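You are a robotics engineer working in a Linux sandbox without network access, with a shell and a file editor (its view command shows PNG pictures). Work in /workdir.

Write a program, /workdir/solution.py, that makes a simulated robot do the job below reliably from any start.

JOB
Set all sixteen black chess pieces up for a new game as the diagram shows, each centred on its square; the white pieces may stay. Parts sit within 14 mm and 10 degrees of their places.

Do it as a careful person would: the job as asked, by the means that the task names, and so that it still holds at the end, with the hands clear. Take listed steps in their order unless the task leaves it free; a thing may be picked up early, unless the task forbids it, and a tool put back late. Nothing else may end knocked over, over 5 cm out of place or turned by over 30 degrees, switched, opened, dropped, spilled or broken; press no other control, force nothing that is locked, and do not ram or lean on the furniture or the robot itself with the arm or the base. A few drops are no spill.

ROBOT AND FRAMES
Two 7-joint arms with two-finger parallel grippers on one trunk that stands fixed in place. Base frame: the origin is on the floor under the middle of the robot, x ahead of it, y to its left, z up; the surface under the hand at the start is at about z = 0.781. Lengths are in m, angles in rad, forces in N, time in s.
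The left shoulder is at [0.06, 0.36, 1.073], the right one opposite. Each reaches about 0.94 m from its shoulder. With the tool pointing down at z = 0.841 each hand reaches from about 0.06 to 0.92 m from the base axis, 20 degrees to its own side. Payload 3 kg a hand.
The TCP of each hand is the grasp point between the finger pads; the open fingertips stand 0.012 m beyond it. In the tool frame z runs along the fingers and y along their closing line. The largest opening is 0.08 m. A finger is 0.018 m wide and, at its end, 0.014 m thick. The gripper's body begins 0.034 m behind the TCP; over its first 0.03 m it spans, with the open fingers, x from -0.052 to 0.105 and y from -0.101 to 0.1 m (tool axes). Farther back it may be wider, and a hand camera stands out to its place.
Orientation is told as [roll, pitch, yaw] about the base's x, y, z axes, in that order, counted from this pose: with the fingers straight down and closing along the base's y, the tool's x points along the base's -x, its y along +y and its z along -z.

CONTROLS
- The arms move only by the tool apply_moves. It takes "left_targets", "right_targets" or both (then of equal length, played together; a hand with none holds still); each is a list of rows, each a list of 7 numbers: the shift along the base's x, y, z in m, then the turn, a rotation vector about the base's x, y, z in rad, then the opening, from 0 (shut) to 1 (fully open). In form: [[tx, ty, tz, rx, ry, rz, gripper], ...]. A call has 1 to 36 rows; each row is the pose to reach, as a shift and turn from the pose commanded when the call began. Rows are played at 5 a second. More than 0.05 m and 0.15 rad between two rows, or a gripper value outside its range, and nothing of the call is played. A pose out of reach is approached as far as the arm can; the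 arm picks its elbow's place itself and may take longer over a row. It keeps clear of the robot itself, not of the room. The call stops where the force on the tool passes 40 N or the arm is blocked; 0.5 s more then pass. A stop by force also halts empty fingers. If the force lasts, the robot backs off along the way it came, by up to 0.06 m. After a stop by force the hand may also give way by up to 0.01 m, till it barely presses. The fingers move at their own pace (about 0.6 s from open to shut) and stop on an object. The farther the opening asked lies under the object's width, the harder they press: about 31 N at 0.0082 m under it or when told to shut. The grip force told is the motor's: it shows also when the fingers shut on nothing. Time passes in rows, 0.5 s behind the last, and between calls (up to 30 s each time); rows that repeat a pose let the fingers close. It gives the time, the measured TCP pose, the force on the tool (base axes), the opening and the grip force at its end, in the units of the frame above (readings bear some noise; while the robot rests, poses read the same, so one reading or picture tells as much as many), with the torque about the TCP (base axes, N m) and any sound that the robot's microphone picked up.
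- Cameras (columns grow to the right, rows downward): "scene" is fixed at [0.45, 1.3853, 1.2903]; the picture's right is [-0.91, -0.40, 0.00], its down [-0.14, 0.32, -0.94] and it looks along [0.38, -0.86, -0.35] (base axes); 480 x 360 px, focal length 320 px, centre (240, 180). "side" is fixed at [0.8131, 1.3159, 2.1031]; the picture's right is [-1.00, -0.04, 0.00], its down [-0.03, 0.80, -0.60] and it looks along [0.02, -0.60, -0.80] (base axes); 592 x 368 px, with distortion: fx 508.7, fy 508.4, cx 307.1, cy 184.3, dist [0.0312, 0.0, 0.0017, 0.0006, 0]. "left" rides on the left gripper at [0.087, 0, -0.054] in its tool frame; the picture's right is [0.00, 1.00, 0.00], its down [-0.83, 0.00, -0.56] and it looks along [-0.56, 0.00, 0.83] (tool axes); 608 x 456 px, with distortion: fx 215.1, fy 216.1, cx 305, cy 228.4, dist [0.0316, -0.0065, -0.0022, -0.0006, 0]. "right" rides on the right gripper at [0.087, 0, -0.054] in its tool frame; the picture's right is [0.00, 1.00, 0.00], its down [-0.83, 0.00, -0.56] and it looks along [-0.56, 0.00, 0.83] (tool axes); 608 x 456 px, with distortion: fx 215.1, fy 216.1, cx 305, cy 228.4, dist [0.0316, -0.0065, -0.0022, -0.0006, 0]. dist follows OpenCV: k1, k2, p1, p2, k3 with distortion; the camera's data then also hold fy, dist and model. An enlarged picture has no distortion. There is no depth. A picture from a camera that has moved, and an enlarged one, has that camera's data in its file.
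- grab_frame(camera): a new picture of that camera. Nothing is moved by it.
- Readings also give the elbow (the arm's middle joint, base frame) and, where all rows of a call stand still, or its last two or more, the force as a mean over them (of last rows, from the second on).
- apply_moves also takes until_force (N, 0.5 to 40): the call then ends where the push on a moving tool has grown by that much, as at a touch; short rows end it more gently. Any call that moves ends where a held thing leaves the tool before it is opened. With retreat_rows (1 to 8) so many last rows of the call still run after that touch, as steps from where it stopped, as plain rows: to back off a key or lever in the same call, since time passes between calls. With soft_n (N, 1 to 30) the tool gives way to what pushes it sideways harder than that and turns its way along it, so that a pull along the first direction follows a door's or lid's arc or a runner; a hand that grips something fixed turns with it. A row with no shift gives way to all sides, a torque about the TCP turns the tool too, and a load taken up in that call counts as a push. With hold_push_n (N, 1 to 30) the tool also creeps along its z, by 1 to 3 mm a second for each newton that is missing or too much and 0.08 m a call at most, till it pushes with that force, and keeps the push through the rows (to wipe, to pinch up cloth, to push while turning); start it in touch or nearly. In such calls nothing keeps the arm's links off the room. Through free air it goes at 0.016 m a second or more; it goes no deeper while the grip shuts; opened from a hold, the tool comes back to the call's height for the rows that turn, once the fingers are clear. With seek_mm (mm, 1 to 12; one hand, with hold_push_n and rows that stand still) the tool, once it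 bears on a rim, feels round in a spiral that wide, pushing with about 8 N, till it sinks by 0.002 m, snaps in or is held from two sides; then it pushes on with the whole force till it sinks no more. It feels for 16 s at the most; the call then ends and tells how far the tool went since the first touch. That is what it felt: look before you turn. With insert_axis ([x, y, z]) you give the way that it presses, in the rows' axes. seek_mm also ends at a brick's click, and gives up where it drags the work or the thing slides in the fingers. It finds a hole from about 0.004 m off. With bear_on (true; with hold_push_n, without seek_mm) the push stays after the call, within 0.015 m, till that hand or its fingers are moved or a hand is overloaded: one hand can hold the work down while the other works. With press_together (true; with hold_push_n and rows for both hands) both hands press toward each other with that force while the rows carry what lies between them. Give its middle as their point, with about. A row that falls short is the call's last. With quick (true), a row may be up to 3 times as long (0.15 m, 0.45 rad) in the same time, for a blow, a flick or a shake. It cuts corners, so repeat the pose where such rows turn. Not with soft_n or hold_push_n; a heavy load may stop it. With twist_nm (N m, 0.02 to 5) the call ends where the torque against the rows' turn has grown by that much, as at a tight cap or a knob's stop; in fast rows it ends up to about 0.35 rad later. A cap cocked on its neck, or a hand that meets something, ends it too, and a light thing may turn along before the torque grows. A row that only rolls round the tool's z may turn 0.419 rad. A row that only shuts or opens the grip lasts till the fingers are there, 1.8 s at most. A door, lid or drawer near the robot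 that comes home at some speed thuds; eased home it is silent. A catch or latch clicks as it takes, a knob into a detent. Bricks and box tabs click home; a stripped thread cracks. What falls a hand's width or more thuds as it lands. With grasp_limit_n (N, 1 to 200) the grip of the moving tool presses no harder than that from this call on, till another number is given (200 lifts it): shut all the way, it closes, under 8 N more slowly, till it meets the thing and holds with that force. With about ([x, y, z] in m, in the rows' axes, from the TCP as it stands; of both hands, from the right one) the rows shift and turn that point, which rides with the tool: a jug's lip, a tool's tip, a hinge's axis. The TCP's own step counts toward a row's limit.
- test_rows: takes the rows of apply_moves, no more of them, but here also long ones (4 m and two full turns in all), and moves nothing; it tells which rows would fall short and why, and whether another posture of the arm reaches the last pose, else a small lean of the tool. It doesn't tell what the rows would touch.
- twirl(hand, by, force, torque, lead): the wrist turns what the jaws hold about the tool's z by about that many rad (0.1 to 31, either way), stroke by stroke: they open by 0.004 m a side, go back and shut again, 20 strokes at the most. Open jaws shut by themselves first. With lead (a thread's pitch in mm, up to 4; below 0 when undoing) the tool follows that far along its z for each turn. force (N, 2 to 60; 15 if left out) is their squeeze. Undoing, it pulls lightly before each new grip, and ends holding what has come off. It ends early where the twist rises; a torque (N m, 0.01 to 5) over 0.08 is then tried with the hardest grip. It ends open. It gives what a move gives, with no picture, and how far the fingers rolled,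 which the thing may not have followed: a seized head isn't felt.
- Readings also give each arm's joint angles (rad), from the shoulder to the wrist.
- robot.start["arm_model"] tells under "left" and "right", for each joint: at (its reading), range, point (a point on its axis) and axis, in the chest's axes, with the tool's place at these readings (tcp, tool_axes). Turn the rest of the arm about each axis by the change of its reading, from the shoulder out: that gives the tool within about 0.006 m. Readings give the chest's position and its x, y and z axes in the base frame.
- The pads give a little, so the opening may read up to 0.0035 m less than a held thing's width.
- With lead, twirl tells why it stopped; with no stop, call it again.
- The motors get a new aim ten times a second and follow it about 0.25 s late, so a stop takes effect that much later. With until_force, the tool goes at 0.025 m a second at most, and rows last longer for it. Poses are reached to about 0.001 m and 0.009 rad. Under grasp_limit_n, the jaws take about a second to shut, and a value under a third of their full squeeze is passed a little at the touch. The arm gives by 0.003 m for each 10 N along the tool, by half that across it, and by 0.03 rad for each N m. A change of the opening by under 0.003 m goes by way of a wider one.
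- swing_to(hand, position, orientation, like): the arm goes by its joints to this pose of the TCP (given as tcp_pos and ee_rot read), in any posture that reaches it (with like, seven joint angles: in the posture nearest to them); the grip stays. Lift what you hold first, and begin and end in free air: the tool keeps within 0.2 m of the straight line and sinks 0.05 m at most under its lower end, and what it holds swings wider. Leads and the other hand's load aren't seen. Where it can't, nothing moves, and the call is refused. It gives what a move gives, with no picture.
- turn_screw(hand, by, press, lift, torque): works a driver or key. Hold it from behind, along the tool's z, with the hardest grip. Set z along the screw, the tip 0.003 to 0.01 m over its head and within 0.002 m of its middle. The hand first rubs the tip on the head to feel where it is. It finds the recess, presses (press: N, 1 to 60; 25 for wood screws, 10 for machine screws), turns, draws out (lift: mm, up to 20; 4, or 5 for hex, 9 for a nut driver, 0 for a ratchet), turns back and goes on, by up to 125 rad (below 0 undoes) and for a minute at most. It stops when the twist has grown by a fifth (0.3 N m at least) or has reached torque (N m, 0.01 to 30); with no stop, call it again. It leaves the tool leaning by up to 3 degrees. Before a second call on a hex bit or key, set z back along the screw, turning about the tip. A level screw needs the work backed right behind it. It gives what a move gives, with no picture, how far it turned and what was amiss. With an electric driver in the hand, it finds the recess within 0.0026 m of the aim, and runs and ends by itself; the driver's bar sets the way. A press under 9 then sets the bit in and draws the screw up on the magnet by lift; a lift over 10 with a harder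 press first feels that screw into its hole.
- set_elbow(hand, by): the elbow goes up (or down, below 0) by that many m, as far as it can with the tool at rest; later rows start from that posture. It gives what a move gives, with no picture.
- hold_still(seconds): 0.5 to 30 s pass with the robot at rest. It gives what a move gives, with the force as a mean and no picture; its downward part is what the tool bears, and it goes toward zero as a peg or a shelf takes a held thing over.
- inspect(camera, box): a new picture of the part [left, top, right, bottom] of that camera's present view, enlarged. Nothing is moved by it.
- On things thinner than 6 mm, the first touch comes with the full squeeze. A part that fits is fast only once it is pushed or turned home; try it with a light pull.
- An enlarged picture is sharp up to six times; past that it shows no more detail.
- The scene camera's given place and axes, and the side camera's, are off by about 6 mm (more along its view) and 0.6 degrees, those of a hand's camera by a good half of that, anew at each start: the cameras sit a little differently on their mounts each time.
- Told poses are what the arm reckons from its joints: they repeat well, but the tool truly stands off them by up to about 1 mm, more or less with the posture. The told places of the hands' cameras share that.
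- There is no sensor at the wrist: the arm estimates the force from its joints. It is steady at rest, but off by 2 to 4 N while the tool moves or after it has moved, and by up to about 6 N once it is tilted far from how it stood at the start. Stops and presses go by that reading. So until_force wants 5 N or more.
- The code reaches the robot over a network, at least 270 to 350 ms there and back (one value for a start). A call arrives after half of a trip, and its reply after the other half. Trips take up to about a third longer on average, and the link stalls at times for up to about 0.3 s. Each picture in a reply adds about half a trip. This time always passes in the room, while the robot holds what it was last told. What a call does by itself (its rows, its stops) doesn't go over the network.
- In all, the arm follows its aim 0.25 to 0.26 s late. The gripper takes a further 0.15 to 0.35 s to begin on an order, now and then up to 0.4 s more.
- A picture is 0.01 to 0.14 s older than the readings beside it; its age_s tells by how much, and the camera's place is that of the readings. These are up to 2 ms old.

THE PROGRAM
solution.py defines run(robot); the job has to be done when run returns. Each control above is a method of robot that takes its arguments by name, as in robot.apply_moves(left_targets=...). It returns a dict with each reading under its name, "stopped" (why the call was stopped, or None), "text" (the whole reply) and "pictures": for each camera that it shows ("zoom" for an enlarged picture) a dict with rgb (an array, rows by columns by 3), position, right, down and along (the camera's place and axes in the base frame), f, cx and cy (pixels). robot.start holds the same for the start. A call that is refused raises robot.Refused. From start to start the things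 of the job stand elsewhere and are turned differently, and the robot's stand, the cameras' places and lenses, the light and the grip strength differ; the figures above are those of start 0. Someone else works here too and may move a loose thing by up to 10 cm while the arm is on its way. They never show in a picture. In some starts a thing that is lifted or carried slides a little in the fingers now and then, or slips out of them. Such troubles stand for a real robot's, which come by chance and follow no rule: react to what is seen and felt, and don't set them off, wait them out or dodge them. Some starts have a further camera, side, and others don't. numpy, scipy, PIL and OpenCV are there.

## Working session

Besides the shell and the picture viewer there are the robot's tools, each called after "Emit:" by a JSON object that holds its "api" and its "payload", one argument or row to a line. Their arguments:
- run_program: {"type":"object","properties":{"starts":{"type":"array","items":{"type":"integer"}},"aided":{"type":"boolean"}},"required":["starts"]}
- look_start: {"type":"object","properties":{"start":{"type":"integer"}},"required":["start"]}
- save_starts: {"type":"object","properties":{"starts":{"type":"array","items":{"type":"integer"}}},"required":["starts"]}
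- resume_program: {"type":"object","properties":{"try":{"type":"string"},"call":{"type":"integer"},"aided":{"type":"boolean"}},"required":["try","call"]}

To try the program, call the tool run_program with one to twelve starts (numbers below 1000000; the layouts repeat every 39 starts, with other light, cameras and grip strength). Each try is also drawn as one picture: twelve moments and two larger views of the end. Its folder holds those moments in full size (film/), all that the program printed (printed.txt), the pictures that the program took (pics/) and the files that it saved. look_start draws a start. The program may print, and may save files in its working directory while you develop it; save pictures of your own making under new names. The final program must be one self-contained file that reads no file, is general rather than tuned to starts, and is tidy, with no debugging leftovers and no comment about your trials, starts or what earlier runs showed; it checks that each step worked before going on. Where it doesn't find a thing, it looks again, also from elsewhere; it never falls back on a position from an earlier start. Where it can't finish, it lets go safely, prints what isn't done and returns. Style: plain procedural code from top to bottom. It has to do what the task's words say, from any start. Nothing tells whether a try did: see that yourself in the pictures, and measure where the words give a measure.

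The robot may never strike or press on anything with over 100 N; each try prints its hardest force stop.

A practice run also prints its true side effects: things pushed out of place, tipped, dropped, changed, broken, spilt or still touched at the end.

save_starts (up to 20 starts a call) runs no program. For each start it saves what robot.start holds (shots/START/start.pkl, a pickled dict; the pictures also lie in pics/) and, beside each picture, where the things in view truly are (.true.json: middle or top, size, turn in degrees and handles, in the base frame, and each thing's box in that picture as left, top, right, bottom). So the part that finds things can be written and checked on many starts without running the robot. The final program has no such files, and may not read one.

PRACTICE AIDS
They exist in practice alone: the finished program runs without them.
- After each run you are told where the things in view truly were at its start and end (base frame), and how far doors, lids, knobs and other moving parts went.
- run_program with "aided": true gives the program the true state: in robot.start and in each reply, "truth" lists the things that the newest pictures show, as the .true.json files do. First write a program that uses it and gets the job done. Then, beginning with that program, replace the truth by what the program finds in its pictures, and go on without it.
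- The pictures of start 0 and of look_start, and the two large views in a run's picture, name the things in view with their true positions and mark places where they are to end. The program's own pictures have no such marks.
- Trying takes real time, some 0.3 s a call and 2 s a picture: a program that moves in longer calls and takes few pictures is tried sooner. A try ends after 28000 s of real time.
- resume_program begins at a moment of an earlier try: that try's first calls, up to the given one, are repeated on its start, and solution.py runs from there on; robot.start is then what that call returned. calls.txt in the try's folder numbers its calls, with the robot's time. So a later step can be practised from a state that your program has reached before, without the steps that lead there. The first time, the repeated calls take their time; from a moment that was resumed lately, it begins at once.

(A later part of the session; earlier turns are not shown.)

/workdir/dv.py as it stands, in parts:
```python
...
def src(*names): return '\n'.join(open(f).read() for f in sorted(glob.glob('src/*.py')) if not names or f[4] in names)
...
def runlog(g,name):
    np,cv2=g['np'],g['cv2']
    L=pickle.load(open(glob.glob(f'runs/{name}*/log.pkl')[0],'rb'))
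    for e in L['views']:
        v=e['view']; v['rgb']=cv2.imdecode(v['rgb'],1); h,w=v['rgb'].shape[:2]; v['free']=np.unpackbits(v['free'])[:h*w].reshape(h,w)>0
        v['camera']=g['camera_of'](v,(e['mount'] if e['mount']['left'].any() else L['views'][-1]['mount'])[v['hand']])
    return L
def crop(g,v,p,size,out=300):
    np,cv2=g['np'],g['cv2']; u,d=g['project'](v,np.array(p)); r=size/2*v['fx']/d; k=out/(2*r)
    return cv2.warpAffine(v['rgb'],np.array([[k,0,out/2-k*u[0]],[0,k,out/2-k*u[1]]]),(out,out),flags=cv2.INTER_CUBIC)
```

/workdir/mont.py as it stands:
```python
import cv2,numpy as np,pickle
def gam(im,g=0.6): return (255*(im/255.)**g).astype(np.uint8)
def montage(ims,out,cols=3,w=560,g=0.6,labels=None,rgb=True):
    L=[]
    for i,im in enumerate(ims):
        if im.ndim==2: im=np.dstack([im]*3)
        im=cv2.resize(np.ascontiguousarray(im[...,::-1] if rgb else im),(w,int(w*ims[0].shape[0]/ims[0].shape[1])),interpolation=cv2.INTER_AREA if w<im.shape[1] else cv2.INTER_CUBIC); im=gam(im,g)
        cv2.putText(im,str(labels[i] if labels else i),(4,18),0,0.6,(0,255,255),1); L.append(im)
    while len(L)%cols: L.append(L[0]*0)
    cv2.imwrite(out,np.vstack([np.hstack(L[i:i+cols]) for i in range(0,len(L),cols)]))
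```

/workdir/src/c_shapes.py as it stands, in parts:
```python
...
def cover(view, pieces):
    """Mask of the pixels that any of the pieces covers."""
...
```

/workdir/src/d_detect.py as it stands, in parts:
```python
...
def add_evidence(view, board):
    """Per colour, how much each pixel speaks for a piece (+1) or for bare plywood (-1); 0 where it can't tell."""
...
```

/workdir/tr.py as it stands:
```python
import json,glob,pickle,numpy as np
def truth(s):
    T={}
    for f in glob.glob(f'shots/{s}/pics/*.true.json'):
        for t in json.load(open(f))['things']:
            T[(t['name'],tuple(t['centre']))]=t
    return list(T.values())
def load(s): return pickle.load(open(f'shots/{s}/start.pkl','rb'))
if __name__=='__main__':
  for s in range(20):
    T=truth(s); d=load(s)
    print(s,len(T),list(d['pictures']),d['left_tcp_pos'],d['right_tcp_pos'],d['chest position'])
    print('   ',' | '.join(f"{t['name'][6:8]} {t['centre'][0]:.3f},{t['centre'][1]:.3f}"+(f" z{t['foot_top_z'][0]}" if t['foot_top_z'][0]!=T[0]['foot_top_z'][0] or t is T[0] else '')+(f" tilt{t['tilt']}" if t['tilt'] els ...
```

Emit:
{"api": "run_program", "payload": {
  "starts": [1,2,5,6,13,20,24,26,30,37],
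  "aided": true
}}

```text
start 1: the program ran to its end; ended at 480 s after 217 calls; force stops 0; side effects: none; picture: runs/009_start1/film.png
truly, at the start (base frame, m): black rook middle [0.799, 0.089, 0.818], turned -124.0 degrees; black knight middle [0.791, 0.163, 0.82], turned -23.0 degrees; black bishop middle [0.839, 0.026, 0.824], turned 16.0 degrees; black queen middle [0.839, -0.025, 0.829], turned -102.0 degrees; black king middle [0.593, 0.133, 0.834], turned -84.0 degrees; black bishop middle [0.671, -0.058, 0.824], turned -45.0 degrees; black knight middle [0.702, -0.12, 0.82], turned -26.0 degrees; black rook middle [0.584, -0.049, 0.818], turned 135.0 degrees; black pawn middle [0.692, 0.262, 0.791], turned 169.0 degrees; black pawn middle [0.687, 0.167, 0.813], turned 31.0 degrees; black pawn middle [0.705, 0.089, 0.813], turned -97.0 degrees; black pawn middle [0.713, 0.041, 0.813], turned -71.0 degrees; black pawn middle [0.783, -0.035, 0.813], turned -88.0 degrees; black pawn middle [0.75, -0.197, 0.813], turned 114.0 degrees; black pawn middle [0.775, -0.134, 0.813], turned -65.0 degrees; black pawn middle [0.703, -0.187, 0.813], turned -23.0 degrees
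truly, at the end (base frame, m): black rook middle [0.609, 0.189, 0.818], turned 146.0 degrees; black knight middle [0.611, 0.137, 0.82], turned 82.0 degrees; black bishop middle [0.612, 0.08, 0.824], turned -74.0 degrees; black queen middle [0.613, 0.027, 0.829], turned -12.0 degrees; black king middle [0.612, -0.028, 0.834], turned -84.0 degrees; black bishop middle [0.612, -0.082, 0.824], turned -45.0 degrees; black knight middle [0.611, -0.13, 0.82], turned 92.0 degrees; black rook middle [0.606, -0.193, 0.818], turned 137.0 degrees; black pawn middle [0.664, -0.133, 0.814], turned 163.0 degrees; black pawn middle [0.666, 0.189, 0.813], turned 32.0 degrees; black pawn middle [0.665, 0.135, 0.813], turned 178.0 degrees; black pawn middle [0.666, 0.081, 0.813], turned -70.0 degrees; black pawn middle [0.667, 0.027, 0.813], turned 17.0 degrees; black pawn middle [0.665, -0.189, 0.813], turned 145.0 degrees; black pawn middle [0.664, -0.028, 0.813], turned -125.0 degrees; black pawn middle [0.666, -0.082, 0.813], turned -38.0 degrees
surveys 3 moves 19 failed 1 sounds 0 stops 0

start 2: the program ran to its end; ended at 439 s after 192 calls; force stops 0; side effects: none; picture: runs/009_start2/film.png
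truly, at the start (base frame, m): black rook middle [0.775, 0.077, 0.818], turned -87.0 degrees; black knight middle [0.763, 0.186, 0.82], turned -83.0 degrees; black bishop middle [0.832, 0.038, 0.824], turned 10.0 degrees; black queen middle [0.831, -0.024, 0.829], turned -127.0 degrees; black king middle [0.619, 0.125, 0.834], turned 49.0 degrees; black bishop middle [0.655, -0.1, 0.824], turned -92.0 degrees; black knight middle [0.722, -0.143, 0.82], turned -14.0 degrees; black rook middle [0.533, -0.037, 0.793], turned -86.0 degrees; black pawn middle [0.696, 0.193, 0.813], turned 124.0 degrees; black pawn middle [0.733, 0.133, 0.813], turned -63.0 degrees; black pawn middle [0.696, 0.066, 0.813], turned 171.0 degrees; black pawn middle [0.749, 0.027, 0.813], turned 51.0 degrees; black pawn middle [0.771, -0.035, 0.813], turned -73.0 degrees; black pawn middle [0.766, -0.193, 0.813], turned -91.0 degrees; black pawn middle [0.774, -0.143, 0.813], turned -82.0 degrees; black pawn middle [0.701, -0.196, 0.813], turned -93.0 degrees
truly, at the end (base frame, m): black rook middle [0.609, 0.187, 0.818], turned -132.0 degrees; black knight middle [0.611, 0.138, 0.82], turned 87.0 degrees; black bishop middle [0.61, 0.079, 0.824], turned -80.0 degrees; black queen middle [0.611, 0.028, 0.829], turned -37.0 degrees; black king middle [0.611, -0.026, 0.834], turned 49.0 degrees; black bishop middle [0.612, -0.081, 0.824], turned -92.0 degrees; black knight middle [0.611, -0.13, 0.82], turned 98.0 degrees; black rook middle [0.614, -0.189, 0.818], turned -179.0 degrees; black pawn middle [0.664, 0.188, 0.813], turned 125.0 degrees; black pawn middle [0.665, 0.134, 0.813], turned -63.0 degrees; black pawn middle [0.665, 0.081, 0.813], turned 171.0 degrees; black pawn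 middle [0.664, 0.027, 0.813], turned 66.0 degrees; black pawn middle [0.664, -0.026, 0.813], turned 151.0 degrees; black pawn middle [0.668, -0.134, 0.814], turned -92.0 degrees; black pawn middle [0.665, -0.08, 0.813], turned -112.0 degrees; black pawn middle [0.665, -0.188, 0.813], turned -94.0 degrees
surveys 2 moves 17 failed 0 sounds 0 stops 0

start 5: the program ran to its end; ended at 591 s after 251 calls; force stops 1, the hardest at 45 N; side effects: none; picture: runs/009_start5/film.png
truly, at the start (base frame, m): black rook middle [0.776, 0.202, 0.818], turned -115.0 degrees; black knight middle [0.803, 0.276, 0.82], turned -148.0 degrees; black bishop middle [0.842, 0.132, 0.824], turned 1.0 degrees; black queen middle [0.836, 0.079, 0.829], turned -62.0 degrees; black king middle [0.616, 0.264, 0.834], turned 31.0 degrees; black bishop middle [0.654, 0.02, 0.824], turned -79.0 degrees; black knight middle [0.724, -0.018, 0.82], turned -10.0 degrees; black rook middle [0.591, 0.066, 0.818], turned 92.0 degrees; black pawn middle [0.705, 0.361, 0.791], turned 174.0 degrees; black pawn middle [0.714, 0.255, 0.813], turned -92.0 degrees; black pawn middle [0.717, 0.183, 0.813], turned -80.0 degrees; black pawn middle [0.713, 0.139, 0.813], turned -97.0 degrees; black pawn middle [0.772, 0.091, 0.813], turned -80.0 degrees; black pawn middle [0.807, -0.157, 0.791], turned -24.0 degrees; black pawn middle [0.779, -0.03, 0.813], turned -85.0 degrees; black pawn middle [0.732, -0.093, 0.813], turned -87.0 degrees
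truly, at the end (base frame, m): black rook middle [0.61, 0.288, 0.818], turned -115.0 degrees; black knight middle [0.611, 0.233, 0.82], turned 88.0 degrees; black bishop middle [0.612, 0.178, 0.824], turned -59.0 degrees; black queen middle [0.61, 0.125, 0.829], turned -138.0 degrees; black king middle [0.612, 0.071, 0.834], turned 31.0 degrees; black bishop middle [0.613, 0.016, 0.824], turned -79.0 degrees; black knight middle [0.611, -0.033, 0.82], turned 90.0 degrees; black rook middle [0.614, -0.092, 0.818], turned 92.0 degrees; black pawn middle [0.665, 0.072, 0.813], turned 26.0 degrees; black pawn middle [0.665, 0.287, 0.813], turned -92.0 degrees; black pawn middle [0.663, 0.234, 0.813], turned -80.0 degrees; black pawn middle [0.664, 0.179, 0.813], turned -112.0 degrees; black pawn middle [0.666, 0.018, 0.813], turned -96.0 degrees; black pawn middle [0.663, 0.127, 0.813], turned 28.0 degrees; black pawn middle [0.662, -0.035, 0.814], turned -11.0 degrees; black pawn middle [0.667, -0.09, 0.813], turned -87.0 degrees
surveys 3 moves 21 failed 1 sounds 0 stops 0

start 6: the program ran to its end; ended at 478 s after 210 calls; force stops 0; side effects: none; picture: runs/009_start6/film.png
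truly, at the start (base frame, m): black rook middle [0.778, 0.172, 0.818], turned -80.0 degrees; black knight middle [0.789, 0.262, 0.82], turned -107.0 degrees; black bishop middle [0.843, 0.117, 0.824], turned 11.0 degrees; black queen middle [0.839, 0.058, 0.829], turned -87.0 degrees; black king middle [0.611, 0.221, 0.834], turned -89.0 degrees; black bishop middle [0.661, 0.033, 0.824], turned -84.0 degrees; black knight middle [0.694, -0.042, 0.82], turned -163.0 degrees; black rook middle [0.544, 0.043, 0.793], turned -109.0 degrees; black pawn middle [0.697, 0.312, 0.813], turned -156.0 degrees; black pawn middle [0.724, 0.258, 0.813], turned -13.0 degrees; black pawn middle [0.715, 0.185, 0.813], turned 133.0 degrees; black pawn middle [0.714, 0.127, 0.813], turned -91.0 degrees; black pawn middle [0.78, 0.093, 0.813], turned -98.0 degrees; black pawn middle [0.792, -0.162, 0.791], turned -26.0 degrees; black pawn middle [0.751, -0.041, 0.813], turned 88.0 degrees; black pawn middle [0.693, -0.107, 0.813], turned -159.0 degrees
truly, at the end (base frame, m): black rook middle [0.611, 0.288, 0.818], turned -80.0 degrees; black knight middle [0.611, 0.236, 0.82], turned 98.0 degrees; black bishop middle [0.611, 0.18, 0.824], turned -63.0 degrees; black queen middle [0.609, 0.126, 0.829], turned -177.0 degrees; black king middle [0.61, 0.072, 0.834], turned -88.0 degrees; black bishop middle [0.611, 0.018, 0.824], turned -84.0 degrees; black knight middle [0.611, -0.034, 0.82], turned 95.0 degrees; black rook middle [0.612, -0.092, 0.818], turned -71.0 degrees; black pawn middle [0.665, 0.288, 0.813], turned -157.0 degrees; black pawn middle [0.665, 0.234, 0.813], turned -14.0 degrees; black pawn middle [0.664, 0.18, 0.813], turned 134.0 degrees; black pawn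 middle [0.664, 0.126, 0.813], turned -91.0 degrees; black pawn middle [0.663, 0.072, 0.813], turned -143.0 degrees; black pawn middle [0.664, 0.019, 0.813], turned 27.0 degrees; black pawn middle [0.662, -0.037, 0.814], turned 88.0 degrees; black pawn middle [0.665, -0.089, 0.813], turned -158.0 degrees
surveys 2 moves 19 failed 0 sounds 0 stops 0

start 13: the program ran to its end; ended at 506 s after 229 calls; force stops 0; side effects: none; picture: runs/009_start13/film.png
truly, at the start (base frame, m): black rook middle [0.768, 0.06, 0.818], turned 93.0 degrees; black knight middle [0.786, 0.284, 0.797], turned 33.0 degrees; black bishop middle [0.818, 0.032, 0.824], turned 8.0 degrees; black queen middle [0.838, -0.029, 0.829], turned -129.0 degrees; black king middle [0.641, 0.125, 0.834], turned 91.0 degrees; black bishop middle [0.677, -0.074, 0.824], turned -89.0 degrees; black knight middle [0.701, -0.133, 0.82], turned -19.0 degrees; black rook middle [0.613, -0.055, 0.818], turned -39.0 degrees; black pawn middle [0.708, 0.177, 0.813], turned 161.0 degrees; black pawn middle [0.723, 0.128, 0.813], turned -78.0 degrees; black pawn middle [0.699, 0.083, 0.813], turned -95.0 degrees; black pawn middle [0.705, 0.034, 0.813], turned -78.0 degrees; black pawn middle [0.783, -0.026, 0.813], turned -108.0 degrees; black pawn middle [0.785, -0.206, 0.813], turned 65.0 degrees; black pawn middle [0.766, -0.151, 0.813], turned -75.0 degrees; black pawn middle [0.719, -0.189, 0.813], turned -90.0 degrees
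truly, at the end (base frame, m): black rook middle [0.609, 0.191, 0.818], turned 48.0 degrees; black knight middle [0.611, 0.136, 0.82], turned -90.0 degrees; black bishop middle [0.609, 0.083, 0.824], turned -67.0 degrees; black queen middle [0.613, 0.033, 0.829], turned -39.0 degrees; black king middle [0.609, -0.027, 0.834], turned 91.0 degrees; black bishop middle [0.609, -0.08, 0.824], turned -89.0 degrees; black knight middle [0.611, -0.129, 0.82], turned 96.0 degrees; black rook middle [0.608, -0.187, 0.818], turned -39.0 degrees; black pawn middle [0.667, 0.191, 0.813], turned 162.0 degrees; black pawn middle [0.666, 0.136, 0.813], turned -78.0 degrees; black pawn middle [0.665, 0.083, 0.813], turned -96.0 degrees; black pawn middle [0.666, 0.029, 0.813], turned -63.0 degrees; black pawn middle [0.664, -0.027, 0.813], turned 179.0 degrees; black pawn middle [0.664, -0.187, 0.813], turned 67.0 degrees; black pawn middle [0.666, -0.078, 0.813], turned -76.0 degrees; black pawn middle [0.662, -0.133, 0.814], turned -89.0 degrees
surveys 3 moves 21 failed 1 sounds 0 stops 0

start 20: the program ran to its end; ended at 402 s after 170 calls; force stops 0; side effects: none; picture: runs/009_start20/film.png
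truly, at the start (base frame, m): black rook middle [0.777, -0.04, 0.818], turned 64.0 degrees; black knight middle [0.788, 0.088, 0.82], turned -155.0 degrees; black bishop middle [0.832, -0.062, 0.824], turned 10.0 degrees; black queen middle [0.851, -0.124, 0.829], turned 18.0 degrees; black king middle [0.52, 0.062, 0.793], turned 97.0 degrees; black bishop middle [0.636, -0.19, 0.824], turned 128.0 degrees; black knight middle [0.714, -0.231, 0.82], turned -21.0 degrees; black rook middle [0.609, -0.135, 0.818], turned -118.0 degrees; black pawn middle [0.725, 0.098, 0.813], turned -100.0 degrees; black pawn middle [0.735, 0.036, 0.813], turned -72.0 degrees; black pawn middle [0.712, -0.026, 0.813], turned -77.0 degrees; black pawn middle [0.728, -0.071, 0.813], turned -88.0 degrees; black pawn middle [0.793, -0.123, 0.813], turned -159.0 degrees; black pawn middle [0.762, -0.362, 0.791], turned -147.0 degrees; black pawn middle [0.786, -0.26, 0.813], turned 63.0 degrees; black pawn middle [0.719, -0.312, 0.813], turned -36.0 degrees
truly, at the end (base frame, m): black rook middle [0.777, -0.04, 0.818], turned 64.0 degrees; black knight middle [0.788, 0.088, 0.82], turned -155.0 degrees; black bishop middle [0.832, -0.062, 0.824], turned 10.0 degrees; black queen middle [0.851, -0.124, 0.829], turned 18.0 degrees; black king middle [0.52, 0.062, 0.793], turned 97.0 degrees; black bishop middle [0.636, -0.19, 0.824], turned 128.0 degrees; black knight middle [0.714, -0.231, 0.82], turned -21.0 degrees; black rook middle [0.609, -0.135, 0.818], turned -118.0 degrees; black pawn middle [0.725, 0.098, 0.813], turned -100.0 degrees; black pawn middle [0.735, 0.036, 0.813], turned -72.0 degrees; black pawn middle [0.712, -0.026, 0.813], turned -77.0 degrees; black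 pawn middle [0.728, -0.071, 0.813], turned -88.0 degrees; black pawn middle [0.793, -0.123, 0.813], turned -159.0 degrees; black pawn middle [0.762, -0.362, 0.791], turned -147.0 degrees; black pawn middle [0.786, -0.26, 0.813], turned 63.0 degrees; black pawn middle [0.719, -0.312, 0.813], turned -36.0 degrees
surveys 8 moves 8 failed 8 sounds 0 stops 0

start 24: the program ran to its end; ended at 471 s after 217 calls; force stops 0; side effects: none; picture: runs/009_start24/film.png
truly, at the start (base frame, m): black rook middle [0.785, 0.187, 0.818], turned -78.0 degrees; black knight middle [0.78, 0.287, 0.82], turned -79.0 degrees; black bishop middle [0.827, 0.118, 0.824], turned 23.0 degrees; black queen middle [0.83, 0.065, 0.829], turned -86.0 degrees; black king middle [0.626, 0.265, 0.834], turned 119.0 degrees; black bishop middle [0.678, 0.013, 0.824], turned -96.0 degrees; black knight middle [0.728, -0.038, 0.82], turned -26.0 degrees; black rook middle [0.59, 0.086, 0.818], turned -174.0 degrees; black pawn middle [0.694, 0.295, 0.813], turned 101.0 degrees; black pawn middle [0.715, 0.236, 0.813], turned -99.0 degrees; black pawn middle [0.74, 0.176, 0.813], turned -86.0 degrees; black pawn middle [0.707, 0.124, 0.813], turned -102.0 degrees; black pawn middle [0.777, 0.078, 0.813], turned -96.0 degrees; black pawn middle [0.779, -0.095, 0.813], turned -94.0 degrees; black pawn middle [0.79, -0.043, 0.813], turned -88.0 degrees; black pawn middle [0.697, -0.161, 0.791], turned 37.0 degrees
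truly, at the end (base frame, m): black rook middle [0.609, 0.287, 0.818], turned -93.0 degrees; black knight middle [0.611, 0.237, 0.82], turned 92.0 degrees; black bishop middle [0.612, 0.178, 0.824], turned -37.0 degrees; black queen middle [0.612, 0.125, 0.829], turned -161.0 degrees; black king middle [0.612, 0.07, 0.834], turned 119.0 degrees; black bishop middle [0.613, 0.016, 0.824], turned -96.0 degrees; black knight middle [0.612, -0.033, 0.82], turned 91.0 degrees; black rook middle [0.613, -0.091, 0.818], turned -174.0 degrees; black pawn middle [0.664, 0.287, 0.813], turned 101.0 degrees; black pawn middle [0.665, 0.233, 0.813], turned -99.0 degrees; black pawn middle [0.663, 0.18, 0.813], turned -71.0 degrees; black pawn middle [0.666, 0.125, 0.813], turned -102.0 degrees; black pawn middle [0.667, 0.017, 0.813], turned -96.0 degrees; black pawn middle [0.666, -0.09, 0.813], turned -100.0 degrees; black pawn middle [0.667, -0.038, 0.814], turned 16.0 degrees; black pawn middle [0.665, 0.072, 0.813], turned -141.0 degrees
surveys 3 moves 18 failed 1 sounds 0 stops 0

start 26: the program ran to its end; ended at 642 s after 291 calls; force stops 0; side effects: none; picture: runs/009_start26/film.png
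truly, at the start (base frame, m): black rook middle [0.771, 0.063, 0.818], turned -83.0 degrees; black knight middle [0.766, 0.184, 0.82], turned -84.0 degrees; black bishop middle [0.83, 0.041, 0.824], turned 10.0 degrees; black queen middle [0.854, -0.035, 0.829], turned 42.0 degrees; black king middle [0.519, 0.125, 0.793], turned -83.0 degrees; black bishop middle [0.636, -0.059, 0.824], turned 134.0 degrees; black knight middle [0.726, -0.138, 0.82], turned 10.0 degrees; black rook middle [0.635, -0.008, 0.818], turned 18.0 degrees; black pawn middle [0.695, 0.214, 0.813], turned 170.0 degrees; black pawn middle [0.71, 0.138, 0.813], turned -82.0 degrees; black pawn middle [0.706, 0.091, 0.813], turned -77.0 degrees; black pawn middle [0.725, 0.039, 0.813], turned -84.0 degrees; black pawn middle [0.778, -0.02, 0.813], turned -102.0 degrees; black pawn middle [0.804, -0.18, 0.815], turned -128.0 degrees; black pawn middle [0.778, -0.133, 0.813], turned -90.0 degrees; black pawn middle [0.724, -0.203, 0.813], turned -87.0 degrees
truly, at the end (base frame, m): black rook middle [0.611, 0.188, 0.818], turned -128.0 degrees; black knight middle [0.612, 0.14, 0.82], turned 89.0 degrees; black bishop middle [0.609, 0.082, 0.824], turned -81.0 degrees; black queen middle [0.612, 0.028, 0.829], turned 110.0 degrees; black king middle [0.612, -0.03, 0.834], turned -116.0 degrees; black bishop middle [0.613, -0.082, 0.824], turned 134.0 degrees; black knight middle [0.611, -0.132, 0.82], turned 98.0 degrees; black rook middle [0.612, -0.19, 0.818], turned 18.0 degrees; black pawn middle [0.665, 0.189, 0.813], turned 169.0 degrees; black pawn middle [0.666, 0.134, 0.813], turned -81.0 degrees; black pawn middle [0.666, 0.081, 0.813], turned -77.0 degrees; black pawn middle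 [0.665, 0.028, 0.813], turned -54.0 degrees; black pawn middle [0.665, -0.027, 0.813], turned 139.0 degrees; black pawn middle [0.669, -0.138, 0.814], turned -125.0 degrees; black pawn middle [0.666, -0.08, 0.813], turned -165.0 degrees; black pawn middle [0.665, -0.19, 0.813], turned -88.0 degrees
surveys 5 moves 22 failed 3 sounds 0 stops 2

start 30: the program ran to its end; ended at 485 s after 213 calls; force stops 0; side effects: none; picture: runs/009_start30/film.png
truly, at the start (base frame, m): black rook middle [0.774, 0.059, 0.818], turned 44.0 degrees; black knight middle [0.769, 0.212, 0.82], turned -177.0 degrees; black bishop middle [0.84, 0.018, 0.824], turned -2.0 degrees; black queen middle [0.837, -0.033, 0.829], turned -90.0 degrees; black king middle [0.616, 0.125, 0.834], turned -121.0 degrees; black bishop middle [0.636, -0.074, 0.824], turned -25.0 degrees; black knight middle [0.696, -0.13, 0.82], turned 3.0 degrees; black rook middle [0.531, -0.051, 0.793], turned -63.0 degrees; black pawn middle [0.702, 0.267, 0.791], turned 38.0 degrees; black pawn middle [0.692, 0.164, 0.813], turned 145.0 degrees; black pawn middle [0.701, 0.076, 0.813], turned 171.0 degrees; black pawn middle [0.703, 0.027, 0.813], turned -89.0 degrees; black pawn middle [0.778, -0.016, 0.813], turned -9.0 degrees; black pawn middle [0.759, -0.203, 0.813], turned -96.0 degrees; black pawn middle [0.788, -0.135, 0.813], turned -78.0 degrees; black pawn middle [0.71, -0.198, 0.813], turned 159.0 degrees
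truly, at the end (base frame, m): black rook middle [0.611, 0.19, 0.818], turned -1.0 degrees; black knight middle [0.609, 0.137, 0.82], turned 84.0 degrees; black bishop middle [0.609, 0.081, 0.824], turned -92.0 degrees; black queen middle [0.613, 0.03, 0.829], turned -1.0 degrees; black king middle [0.612, -0.026, 0.834], turned -121.0 degrees; black bishop middle [0.615, -0.079, 0.824], turned -25.0 degrees; black knight middle [0.611, -0.132, 0.82], turned 99.0 degrees; black rook middle [0.613, -0.189, 0.818], turned -110.0 degrees; black pawn middle [0.667, 0.135, 0.813], turned -108.0 degrees; black pawn middle [0.665, 0.189, 0.813], turned 145.0 degrees; black pawn middle [0.665, 0.079, 0.813], turned 171.0 degrees; black pawn middle [0.665, 0.027, 0.813], turned -89.0 degrees; black pawn middle [0.663, -0.028, 0.813], turned -114.0 degrees; black pawn middle [0.665, -0.19, 0.813], turned -96.0 degrees; black pawn middle [0.665, -0.081, 0.813], turned -78.0 degrees; black pawn middle [0.668, -0.133, 0.814], turned 158.0 degrees
surveys 2 moves 19 failed 0 sounds 0 stops 0

start 37: the program ran to its end; ended at 413 s after 187 calls; force stops 0; side effects: none; picture: runs/009_start37/film.png
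truly, at the start (base frame, m): black rook middle [0.766, 0.181, 0.818], turned -92.0 degrees; black knight middle [0.773, 0.309, 0.82], turned -161.0 degrees; black bishop middle [0.811, 0.139, 0.824], turned -179.0 degrees; black queen middle [0.848, 0.071, 0.829], turned -80.0 degrees; black king middle [0.524, 0.259, 0.793], turned -92.0 degrees; black bishop middle [0.633, -0.003, 0.824], turned -171.0 degrees; black knight middle [0.697, -0.023, 0.82], turned 179.0 degrees; black rook middle [0.532, 0.103, 0.793], turned 96.0 degrees; black pawn middle [0.719, 0.289, 0.813], turned -91.0 degrees; black pawn middle [0.716, 0.233, 0.813], turned -87.0 degrees; black pawn middle [0.702, 0.16, 0.813], turned -91.0 degrees; black pawn middle [0.75, 0.129, 0.813], turned -28.0 degrees; black pawn middle [0.789, 0.066, 0.813], turned -83.0 degrees; black pawn middle [0.769, -0.099, 0.813], turned -89.0 degrees; black pawn middle [0.77, -0.036, 0.813], turned -83.0 degrees; black pawn middle [0.688, -0.086, 0.813], turned -35.0 degrees
truly, at the end (base frame, m): black rook middle [0.611, 0.287, 0.818], turned -92.0 degrees; black knight middle [0.61, 0.237, 0.82], turned 83.0 degrees; black bishop middle [0.61, 0.182, 0.824], turned 107.0 degrees; black queen middle [0.61, 0.127, 0.829], turned -171.0 degrees; black king middle [0.613, 0.074, 0.834], turned -129.0 degrees; black bishop middle [0.612, 0.02, 0.824], turned -172.0 degrees; black knight middle [0.611, -0.033, 0.82], turned 95.0 degrees; black rook middle [0.612, -0.089, 0.818], turned 19.0 degrees; black pawn middle [0.666, 0.289, 0.813], turned -91.0 degrees; black pawn middle [0.665, 0.234, 0.813], turned -86.0 degrees; black pawn middle [0.666, 0.182, 0.813], turned -106.0 degrees; black pawn middle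 [0.665, 0.126, 0.813], turned -28.0 degrees; black pawn middle [0.665, 0.073, 0.813], turned 52.0 degrees; black pawn middle [0.664, -0.09, 0.813], turned -90.0 degrees; black pawn middle [0.663, 0.018, 0.813], turned 54.0 degrees; black pawn middle [0.663, -0.037, 0.814], turned -35.0 degrees
surveys 2 moves 17 failed 0 sounds 0 stops 0
```

```bash
cd /workdir; cat > fl.sh <<'E'
#!/bin/bash
# show failures of the given run folders
for d in "$@"; do echo "== $d"; grep -v '^    b\|^    q ' $d/dev.txt | grep -B${B:-4} -E 'FAILED|SOUND' | cut -c1-${W:-230} | head -${H:-24}; done
E
chmod +x fl.sh; ./fl.sh runs/009_start{1,5,13,24,26}; H=6 ./fl.sh runs/009_start20; grep -h "travel True" runs/009*/dev.txt | cut -c1-220; grep -h '^    q ' runs/009*/dev.txt | head -30
```

```text
== runs/009_start1
[202s #92] MOVE bpawn [-95.3, 89.5, 0.0] tilt 0 square left -> [-135.0, 135.0] yaw -45>-45 lean 0>0 cost 2.6
    confirm v25 True shift [-0.7  1.5] purity 0.93 stray 0 bpawn [-96.0, 91.0, 0.0] tilt 0  TRUE black pawn d [-0.4  1.6  0. ] yaw -97.0 tilt 0
    pick False err [-0.4  0.9 -0.5] [ 0.1 -0.2] gap 0.0 exp 14.8 F [-1.2, -1.1, 2.8] q [ 0.15  0.79  0.3   1.57 -0.29  0.82 -0.22]
    letgo at [-96.4, 91.9, 34.5] [-44.9  -0.2] gap 0.0 F [-1.2, -1.1, 2.8] q [ 0.15  0.79  0.3   1.57 -0.29  0.82 -0.22]
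[214s #98]   FAILED
== runs/009_start5
[95s #41] MOVE bpawn [-0.9, -234.7, 3.5] tilt 100 az -74 lie right -> [-135.0, -189.0] yaw 106>45 lean 0>0 cost 11.6
    confirm v12 True shift [ 1.5 -1.9] purity 0.81 stray 62 bpawn [0.6, -236.6, 3.5] tilt 100 az -74  TRUE black pawn d [-0.4 -1.3 -0.3] yaw -24.0 tilt 99
    pick False err [-8.3 -1.9  0.4] [-0.7 -0. ] gap 19.0 exp 14.8 F [1.5, 0.6, 1.1] q [ 0.07  1.11  0.3   1.06 -0.32  1.04 -1.45]
    letgo at [1.1, -270.8, 3.9] [104.8  -0. ] gap 19.0 F [1.5, 0.6, 1.1] q [ 0.07  1.11  0.3   1.06 -0.32  1.04 -1.45]
[119s #50]   FAILED
== runs/009_start13
[33s #20] MOVE bknight [-15.5, 256.5, 5.2] tilt 100 az 79 lie left -> [-255.0, 135.0] yaw -101>-45 lean -12>-12 cost 12.0
    confirm v8 True shift [ 1.7 -2.5] purity 0.71 stray 32 bknight [-13.7, 254.0, 5.6] tilt 102 az 87  TRUE black knight d [ 3.7 -0.4 -6.5] yaw 33.0 tilt 92
    pick False err [-0.   0.7  1.3] [-0.2  0.3] gap 15.7 exp 31.0 F [0.0, -1.1, 2.7] q [-0.04  0.96  0.24  1.32 -0.5   0.94 -1.23]
    letgo at [-9.7, 294.0, 6.4] [-93.7 -11.7] gap 15.7 F [0.0, -1.1, 2.7] q [-0.04  0.96  0.24  1.32 -0.5   0.94 -1.23]
[56s #26]   FAILED
== runs/009_start24
[170s #77] MOVE bpawn [-20.7, -194.0, 0.0] tilt 0 square right -> [-135.0, -189.0] yaw 90>135 lean 10>10 cost 2.9
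    confirm v20 True shift [ 0.3 -0.3] purity 0.91 stray 104 bpawn [-20.4, -194.3, 0.0] tilt 0  TRUE black pawn d [1.8 0.7 0. ] yaw -94.0 tilt 0
    pick False err [0.3 0.2 0.2] [ 0.2 -0.1] gap 0.0 exp 14.8 F [-0.4, -1.5, 1.5] q [ 0.03  1.03  0.45  1.21 -0.27  0.92 -1.16]
    letgo at [-20.1, -194.1, 35.2] [90.2  9.9] gap 0.0 F [-0.4, -1.5, 1.5] q [ 0.03  1.03  0.45  1.21 -0.27  0.92 -1.16]
[182s #83]   FAILED
== runs/009_start26
    confirm v14 True shift [0. 0.] purity 0.93 stray 49 bking [-255.3, 78.5, -10.0] tilt 0  TRUE black king d [0.2 1.1 0. ] yaw -161.0 tilt 0
    pick True err [ 0.5 -0.   0.2] [ 0.1 -0. ] gap 16.5 exp 17.6 F [0.7, 1.0, 1.2] q [ 0.08  0.77  0.74  1.77 -0.66  0.87 -1.75]
[120s #54]     travel False right stopped stopped in row 13 (right hand): the held thing left the tool; the commanded pose is now the measured one at [ 0.609 -0.021  0.874  2.881 -0.002] goal [ 0.612 -0.026  0.864  2.88   0.   ] g
    letgo at [-191.4, -21.4, 83.4] [165.1  -0.1] gap 0.0 F [1.0, 0.8, 0.5] q [-0.11  0.7   0.75  1.81 -0.61  0.88 -1.95]
[123s #56]   FAILED
--
[329s #150] MOVE bpawn [-23.0, -132.0, 0.0] tilt 0 square right -> [-135.0, -81.0] yaw -30>-15 lean 0>0 cost 3.4
    confirm v40 True shift [0.  0.8] purity 0.93 stray 32 bpawn [-23.0, -131.2, 0.0] tilt 0  TRUE black pawn d [-0.7  2.4  0. ] yaw -90.0 tilt 0
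    pick False err [-0.1 -0.2 -0. ] [0.1 0.2] gap 0.0 exp 14.8 F [0.8, 1.1, 2.1] q [ 0.33  0.95 -0.03  1.25  0.03  0.94  0.82]
    letgo at [-23.1, -131.4, 35.0] [-29.9   0.2] gap 0.0 F [0.8, 1.1, 2.1] q [ 0.33  0.95 -0.03  1.25  0.03  0.94  0.82]
[348s #158]   FAILED
--
    confirm v57 True shift [-0.3  0.4] purity 0.93 stray 3 bpawn [-22.6, -18.8, 0.0] tilt 0  TRUE black pawn d [-0.5  2.   0. ] yaw -102.0 tilt 0
    pick True err [-0.   0.1 -0.3] [0.1 0.1] gap 13.2 exp 14.8 F [2.0, -0.8, 0.1] q [ 0.06  1.27  0.81  0.99 -0.9   1.    0.28]
[483s #218]     travel False left stopped stopped in row 8 (left hand): the held thing left the tool; the commanded pose is now the measured one at [ 0.67  -0.027  0.846 -2.347  0.178] goal [ 0.665 -0.026  0.826 -2.356  0.175] gap
    letgo at [-130.4, -27.8, 55.1] [-134.4   10.2] gap 0.0 F [-0.7, -0.4, 2.6] q [-0.2   1.24  1.12  1.36 -0.95  1.18 -1.4 ]
[486s #220]   FAILED
== runs/009_start20
[37s #20] SURVEY True views 0.. board [ 0.8   -0.099  0.791 -0.002] cpu 11 black 15 todo 15
[37s #20] MOVE bking [-237.6, 164.0, 7.4] tilt 97 az -178 lie left -> [-189.0, 135.0] yaw 2>-45 lean -10>-10 cost 9.0
    confirm v8 False shift [0. 0.] purity 0.93 stray 342 bking [-237.6, 164.0, 7.4] tilt 97 az -178  TRUE black king d [-0.1  2.6  0.1] yaw 97.0 tilt 97
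[53s #22]   FAILED
[85s #41] SURVEY True views 9.. board [ 0.8   -0.099  0.791 -0.003] cpu 11 black 15 todo 15
[85s #41] MOVE bking [-237.6, 164.0, 7.4] tilt 97 az -178 lie right -> [-189.0, 135.0] yaw 2>-45 lean -10>-10 cost 8.4
[357s #149]     travel True left stopped None at [ 0.61   0.233  0.852 -1.574  0.005] goal [ 0.61   0.233  0.842 -1.567  0.   ] gap 0.0125 F [-5.6, 0.6, 25.1] q [-0.76  0.71  1.    2.11 -0.86  0.81 -0.79] | []
[52s #23]     travel True left stopped None at [ 0.521  0.042  0.797  0.071 -0.211] goal [ 0.52   0.042  0.797  0.071 -0.209] gap 0.04 F [-5.2, 0.1, 12.7] q [ 0.24  0.58  0.34  2.04 -0.1   0.73  0.69] | []
    q [array([-0.39,  0.25, -0.08,  1.96,  0.02,  0.93, -0.47]), array([-0.18,  0.42,  0.4 ,  1.68, -0.09,  1.02, -0.92])]
    q [array([-0.4 ,  0.47,  0.66,  1.69, -0.23,  1.03, -0.84]), array([-0.28,  0.26, -0.19,  1.96,  0.06,  0.94, -0.5 ])]
    q [array([-0.89,  0.28,  0.46,  1.96, -0.15,  0.94, -0.36]), array([-2.33, -0.51,  2.36,  1.66,  0.5 ,  1.1 , -1.28])]
    q [array([-0.44,  0.25, -0.02,  1.96,  0.  ,  0.94, -0.47]), array([-0.18,  0.42,  0.4 ,  1.68, -0.09,  1.02, -0.93])]
    q [array([-0.48,  0.49,  0.75,  1.69, -0.29,  1.03, -0.8 ]), array([-0.7 ,  0.26,  0.26,  1.96, -0.09,  0.94, -0.4 ])]
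    q [array([-0.31,  0.25, -0.16,  1.96,  0.04,  0.94, -0.49]), array([-2.29, -0.54,  2.3 ,  1.66,  0.55,  1.12, -1.31])]
    q [array([-0.41,  0.25, -0.06,  1.96,  0.02,  0.94, -0.48]), array([-0.12,  0.41,  0.33,  1.68, -0.05,  1.02, -0.94])]
    q [array([-0.33,  0.25, -0.14,  1.96,  0.05,  0.93, -0.5 ]), array([-0.5 ,  0.51,  0.79,  1.68, -0.32,  1.04, -0.79])]
    q [array([-0.44,  0.25, -0.03,  1.96,  0.01,  0.93, -0.47]), array([-0.05,  0.51,  0.44,  1.56, -0.16,  1.04, -0.74])]
    q [array([-0.56,  0.44,  0.66,  1.73, -0.21,  1.03, -0.99]), array([-0.53,  0.25,  0.07,  1.96, -0.03,  0.94, -0.45])]
    q [array([-0.59,  0.26,  0.14,  1.96, -0.05,  0.94, -0.42]), array([-0.38,  0.63,  0.87,  1.56, -0.45,  1.1 , -0.59])]
    q [array([-0.74,  0.52,  0.89,  1.72, -0.36,  1.06, -0.9 ]), array([-0.82,  0.27,  0.38,  1.96, -0.13,  0.94, -0.38])]
    q [array([-0.54,  0.25,  0.08,  1.96, -0.03,  0.93, -0.44]), array([-0.52,  0.78,  1.1 ,  1.54, -0.66,  1.19, -0.48])]
    q [array([-0.72,  0.5 ,  0.86,  1.72, -0.34,  1.04, -0.92]), array([-0.71,  0.26,  0.27,  1.96, -0.09,  0.94, -0.4 ])]
    q [array([-0.44,  0.25, -0.03,  1.95,  0.01,  0.94, -0.48]), array([-0.46,  0.71,  1.01,  1.55, -0.57,  1.15, -0.52])]
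    q [array([-0.56,  0.43,  0.66,  1.73, -0.2 ,  1.02, -1.  ]), array([-0.8 ,  0.26,  0.35,  1.96, -0.12,  0.94, -0.39])]
    q [array([-0.38,  0.25, -0.09,  1.96,  0.03,  0.93, -0.48]), array([-0.28,  0.38,  0.33,  1.72, -0.03,  1.02, -1.1 ])]
    q [array([-0.35,  0.25, -0.12,  1.96,  0.03,  0.93, -0.49]), array([-0.94,  0.73,  1.2 ,  1.7 , -0.64,  1.15, -0.74])]
    q [array([-0.43,  0.68,  0.95,  1.55, -0.51,  1.12, -0.56]), array([-0.28,  0.25, -0.19,  1.96,  0.06,  0.93, -0.5 ])]
    q [array([-0.46,  0.25, -0.  ,  1.96, -0.  ,  0.94, -0.47]), array([-0.12,  0.4 ,  0.32,  1.68, -0.04,  1.02, -0.95])]
    q [array([-0.22,  0.26, -0.26,  1.96,  0.08,  0.94, -0.52]), array([-0.41,  0.48,  0.68,  1.68, -0.24,  1.03, -0.83])]
    q [array([-0.26,  0.26, -0.22,  1.96,  0.07,  0.94, -0.51]), array([-0.77,  0.78,  1.21,  1.64, -0.7 ,  1.18, -0.58])]
    q [array([-0.18,  0.41,  0.39,  1.69, -0.08,  1.02, -0.93]), array([-0.43,  0.25, -0.04,  1.96,  0.01,  0.93, -0.46])]
    q [array([-0.4 ,  0.25, -0.06,  1.96,  0.02,  0.93, -0.47]), array([-0.26,  0.43,  0.48,  1.69, -0.13,  1.02, -0.9 ])]
    q [array([-0.42,  0.25, -0.05,  1.95,  0.02,  0.94, -0.48]), array([-0.15,  0.41,  0.37,  1.69, -0.07,  1.02, -0.93])]
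    q [array([-2.3 , -0.52,  2.32,  1.67,  0.52,  1.1 , -1.28]), array([-0.61,  0.26,  0.16,  1.95, -0.05,  0.94, -0.43])]
    q [array([-0.4 ,  0.25, -0.06,  1.96,  0.02,  0.93, -0.48]), array([-0.26,  0.37,  0.32,  1.74, -0.02,  1.01, -1.1 ])]
    q [array([-0.5 ,  0.74,  1.07,  1.56, -0.63,  1.16, -0.48]), array([-0.55,  0.25,  0.09,  1.96, -0.02,  0.93, -0.44])]
    q [array([-0.42,  0.25, -0.04,  1.96,  0.01,  0.93, -0.47]), array([-0.31,  0.37,  0.36,  1.74, -0.04,  1.01, -1.1 ])]
    q [array([-0.15,  0.26, -0.33,  1.96,  0.1 ,  0.94, -0.52]), array([-0.73,  0.5 ,  0.87,  1.73, -0.34,  1.04, -0.91])]
```

```bash
cd /workdir && cat > mv.py <<'E'
from dv import *
import numpy as np
for name in sys.argv[1:]:
    L=pickle.load(open(f'runs/{name}/log.pkl','rb')); prev=None
    for i,e in enumerate(L['views']):
        T=e['truth']; T=T['things'] if isinstance(T,dict) else T
        if not T: continue
        cur=[(t['name'],np.array(t['centre']),t['tilt']) for t in T]
        if prev is None: known=[]; 
        prev=1
        new=[c for c in cur if not any(c[0]==k[0] and np.linalg.norm(c[1]-k[1])<0.0025 for k in known)]
        if new and i>7: print(name,i,round(e['t']),[(n[6:],((c-[*e['board'][:2],0.791])*1000).round().astype(int).tolist(),t) for n,c,t in new])
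        known+=new
E
python mv.py 009_start1 009_start24 009_start26 | cut -c1-150; grep -h -A3 -E "^\[(214|182|348)s" runs/009_start{1,24,26}/dev.txt | grep SURVEY -c
cat > k3.py <<'E'
from dv import *
exec(src('a','b','c','d','e','f'))
ims=[]
for name,ids,c in (('009_start5',[12,0,1,3],[0.807,-0.157,0.791]),('009_start13',[8,5,6,7],[0.786,0.284,0.797]),('009_start20',[0,1,2,3],[0.762,-0.362,0.791])):
    L=runlog(globals(),name)
    for i in ids:
        e=L['views'][i]; v=e['view']; b=L['views'][8]['board']; add_evidence(v,b); P=e['pieces'] or L['views'][8]['pieces']
        ims.append(crop(globals(),v,c,0.11,330))
        ev=np.dstack([(v['black']*127+128).astype(np.uint8)]*3); cs,_=cv2.findContours(cover(v,P),cv2.RETR_LIST,cv2.CHAIN_APPROX_NONE); cv2.drawContours(ev,cs,-1,(255,0,0),1)
        ims.append(crop(globals(),dict(v,rgb=ev),c,0.11,330))
montage(ims,'v/a.png',cols=8,w=240,g=0.5)
E
python k3.py
```

```text
009_start1 9 64 [('pawn', [-254, -134, 0], 99)]
009_start1 11 97 [('pawn', [-136, -132, 23], 6)]
009_start1 13 113 [('bishop', [-188, -81, 33], 0)]
009_start1 16 133 [('rook', [-194, -192, 27], 0)]
009_start1 18 150 [('king', [-188, -27, 43], 0)]
009_start1 20 166 [('pawn', [-134, 190, 22], 0)]
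009_start1 22 184 [('rook', [-191, 190, 27], 0)]
009_start1 24 202 [('knight', [-189, 138, 29], 0)]
009_start1 26 218 [('pawn', [-175, 75, 22], 0)]
009_start1 35 268 [('pawn', [-134, 82, 22], 0)]
009_start1 37 285 [('pawn', [-135, -188, 22], 0)]
009_start1 39 303 [('queen', [-187, 28, 38], 0)]
009_start1 41 321 [('pawn', [-136, -27, 22], 0)]
009_start1 43 343 [('pawn', [-134, -81, 22], 0)]
009_start1 45 363 [('pawn', [-133, 28, 22], 0)]
009_start1 47 391 [('pawn', [-135, 136, 22], 0)]
009_start1 49 409 [('bishop', [-188, 81, 33], 0)]
009_start1 51 436 [('knight', [-189, -129, 29], 0)]
009_start24 9 64 [('pawn', [-134, -190, 10], 99)]
009_start24 11 94 [('pawn', [-135, -28, 22], 0)]
009_start24 13 109 [('bishop', [-187, -84, 33], 0)]
009_start24 15 125 [('rook', [-187, -191, 27], 0)]
009_start24 17 142 [('king', [-188, -30, 43], 0)]
009_start24 19 170 [('knight', [-188, -133, 29], 0)]
009_start24 21 187 [('pawn', [-83, -171, 22], 0)]
009_start24 30 235 [('pawn', [-136, 187, 22], 0)]
009_start24 32 250 [('pawn', [-135, 133, 22], 0)]
009_start24 34 265 [('pawn', [-134, 25, 22], 0)]
009_start24 36 283 [('rook', [-191, 187, 27], 0)]
009_start24 38 299 [('pawn', [-134, -190, 22], 0)]
009_start24 40 315 [('pawn', [-137, 80, 22], 0)]
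009_start24 42 334 [('bishop', [-188, 78, 33], 0)]
009_start24 44 354 [('queen', [-188, 25, 38], 0)]
009_start24 46 379 [('pawn', [-133, -138, 23], 5)]
009_start24 48 408 [('knight', [-189, 137, 29], 0)]
009_start24 50 427 [('pawn', [-133, -83, 22], 0)]
009_start26 9 74 [('king', [-256, 77, 33], 0)]
009_start26 11 90 [('bishop', [-188, -83, 33], 0)]
009_start26 13 107 [('rook', [-189, -191, 27], 0)]
009_start26 15 131 [('king', [-286, 41, 2], 97)]
009_start26 25 198 [('king', [-188, -31, 43], 0)]
009_start26 27 223 [('knight', [-189, -133, 29], 0)]
009_start26 29 239 [('pawn', [-135, -191, 22], 0)]
009_start26 31 257 [('pawn', [-135, 27, 22], 0)]
009_start26 33 279 [('pawn', [-135, 188, 22], 0)]
009_start26 35 296 [('pawn', [-134, 80, 22], 0)]
009_start26 37 311 [('pawn', [-134, 133, 22], 0)]
009_start26 39 329 [('rook', [-189, 187, 27], 0)]
009_start26 41 353 [('pawn', [-105, -85, 22], 0)]
009_start26 50 407 [('pawn', [-134, -81, 22], 0)]
009_start26 52 424 [('pawn', [-136, -126, 23], 3)]
009_start26 54 440 [('pawn', [-131, -139, 23], 5)]
009_start26 56 464 [('bishop', [-191, 81, 33], 0)]
009_start26 58 493 [('pawn', [-130, -36, 22], 0)]
009_start26 67 543 [('pawn', [-135, -28, 22], 0)]
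009_start26 69 571 [('knight', [-188, 139, 29], 0)]
009_start26 71 596 [('queen', [-188, 27, 38], 0)]
3
```

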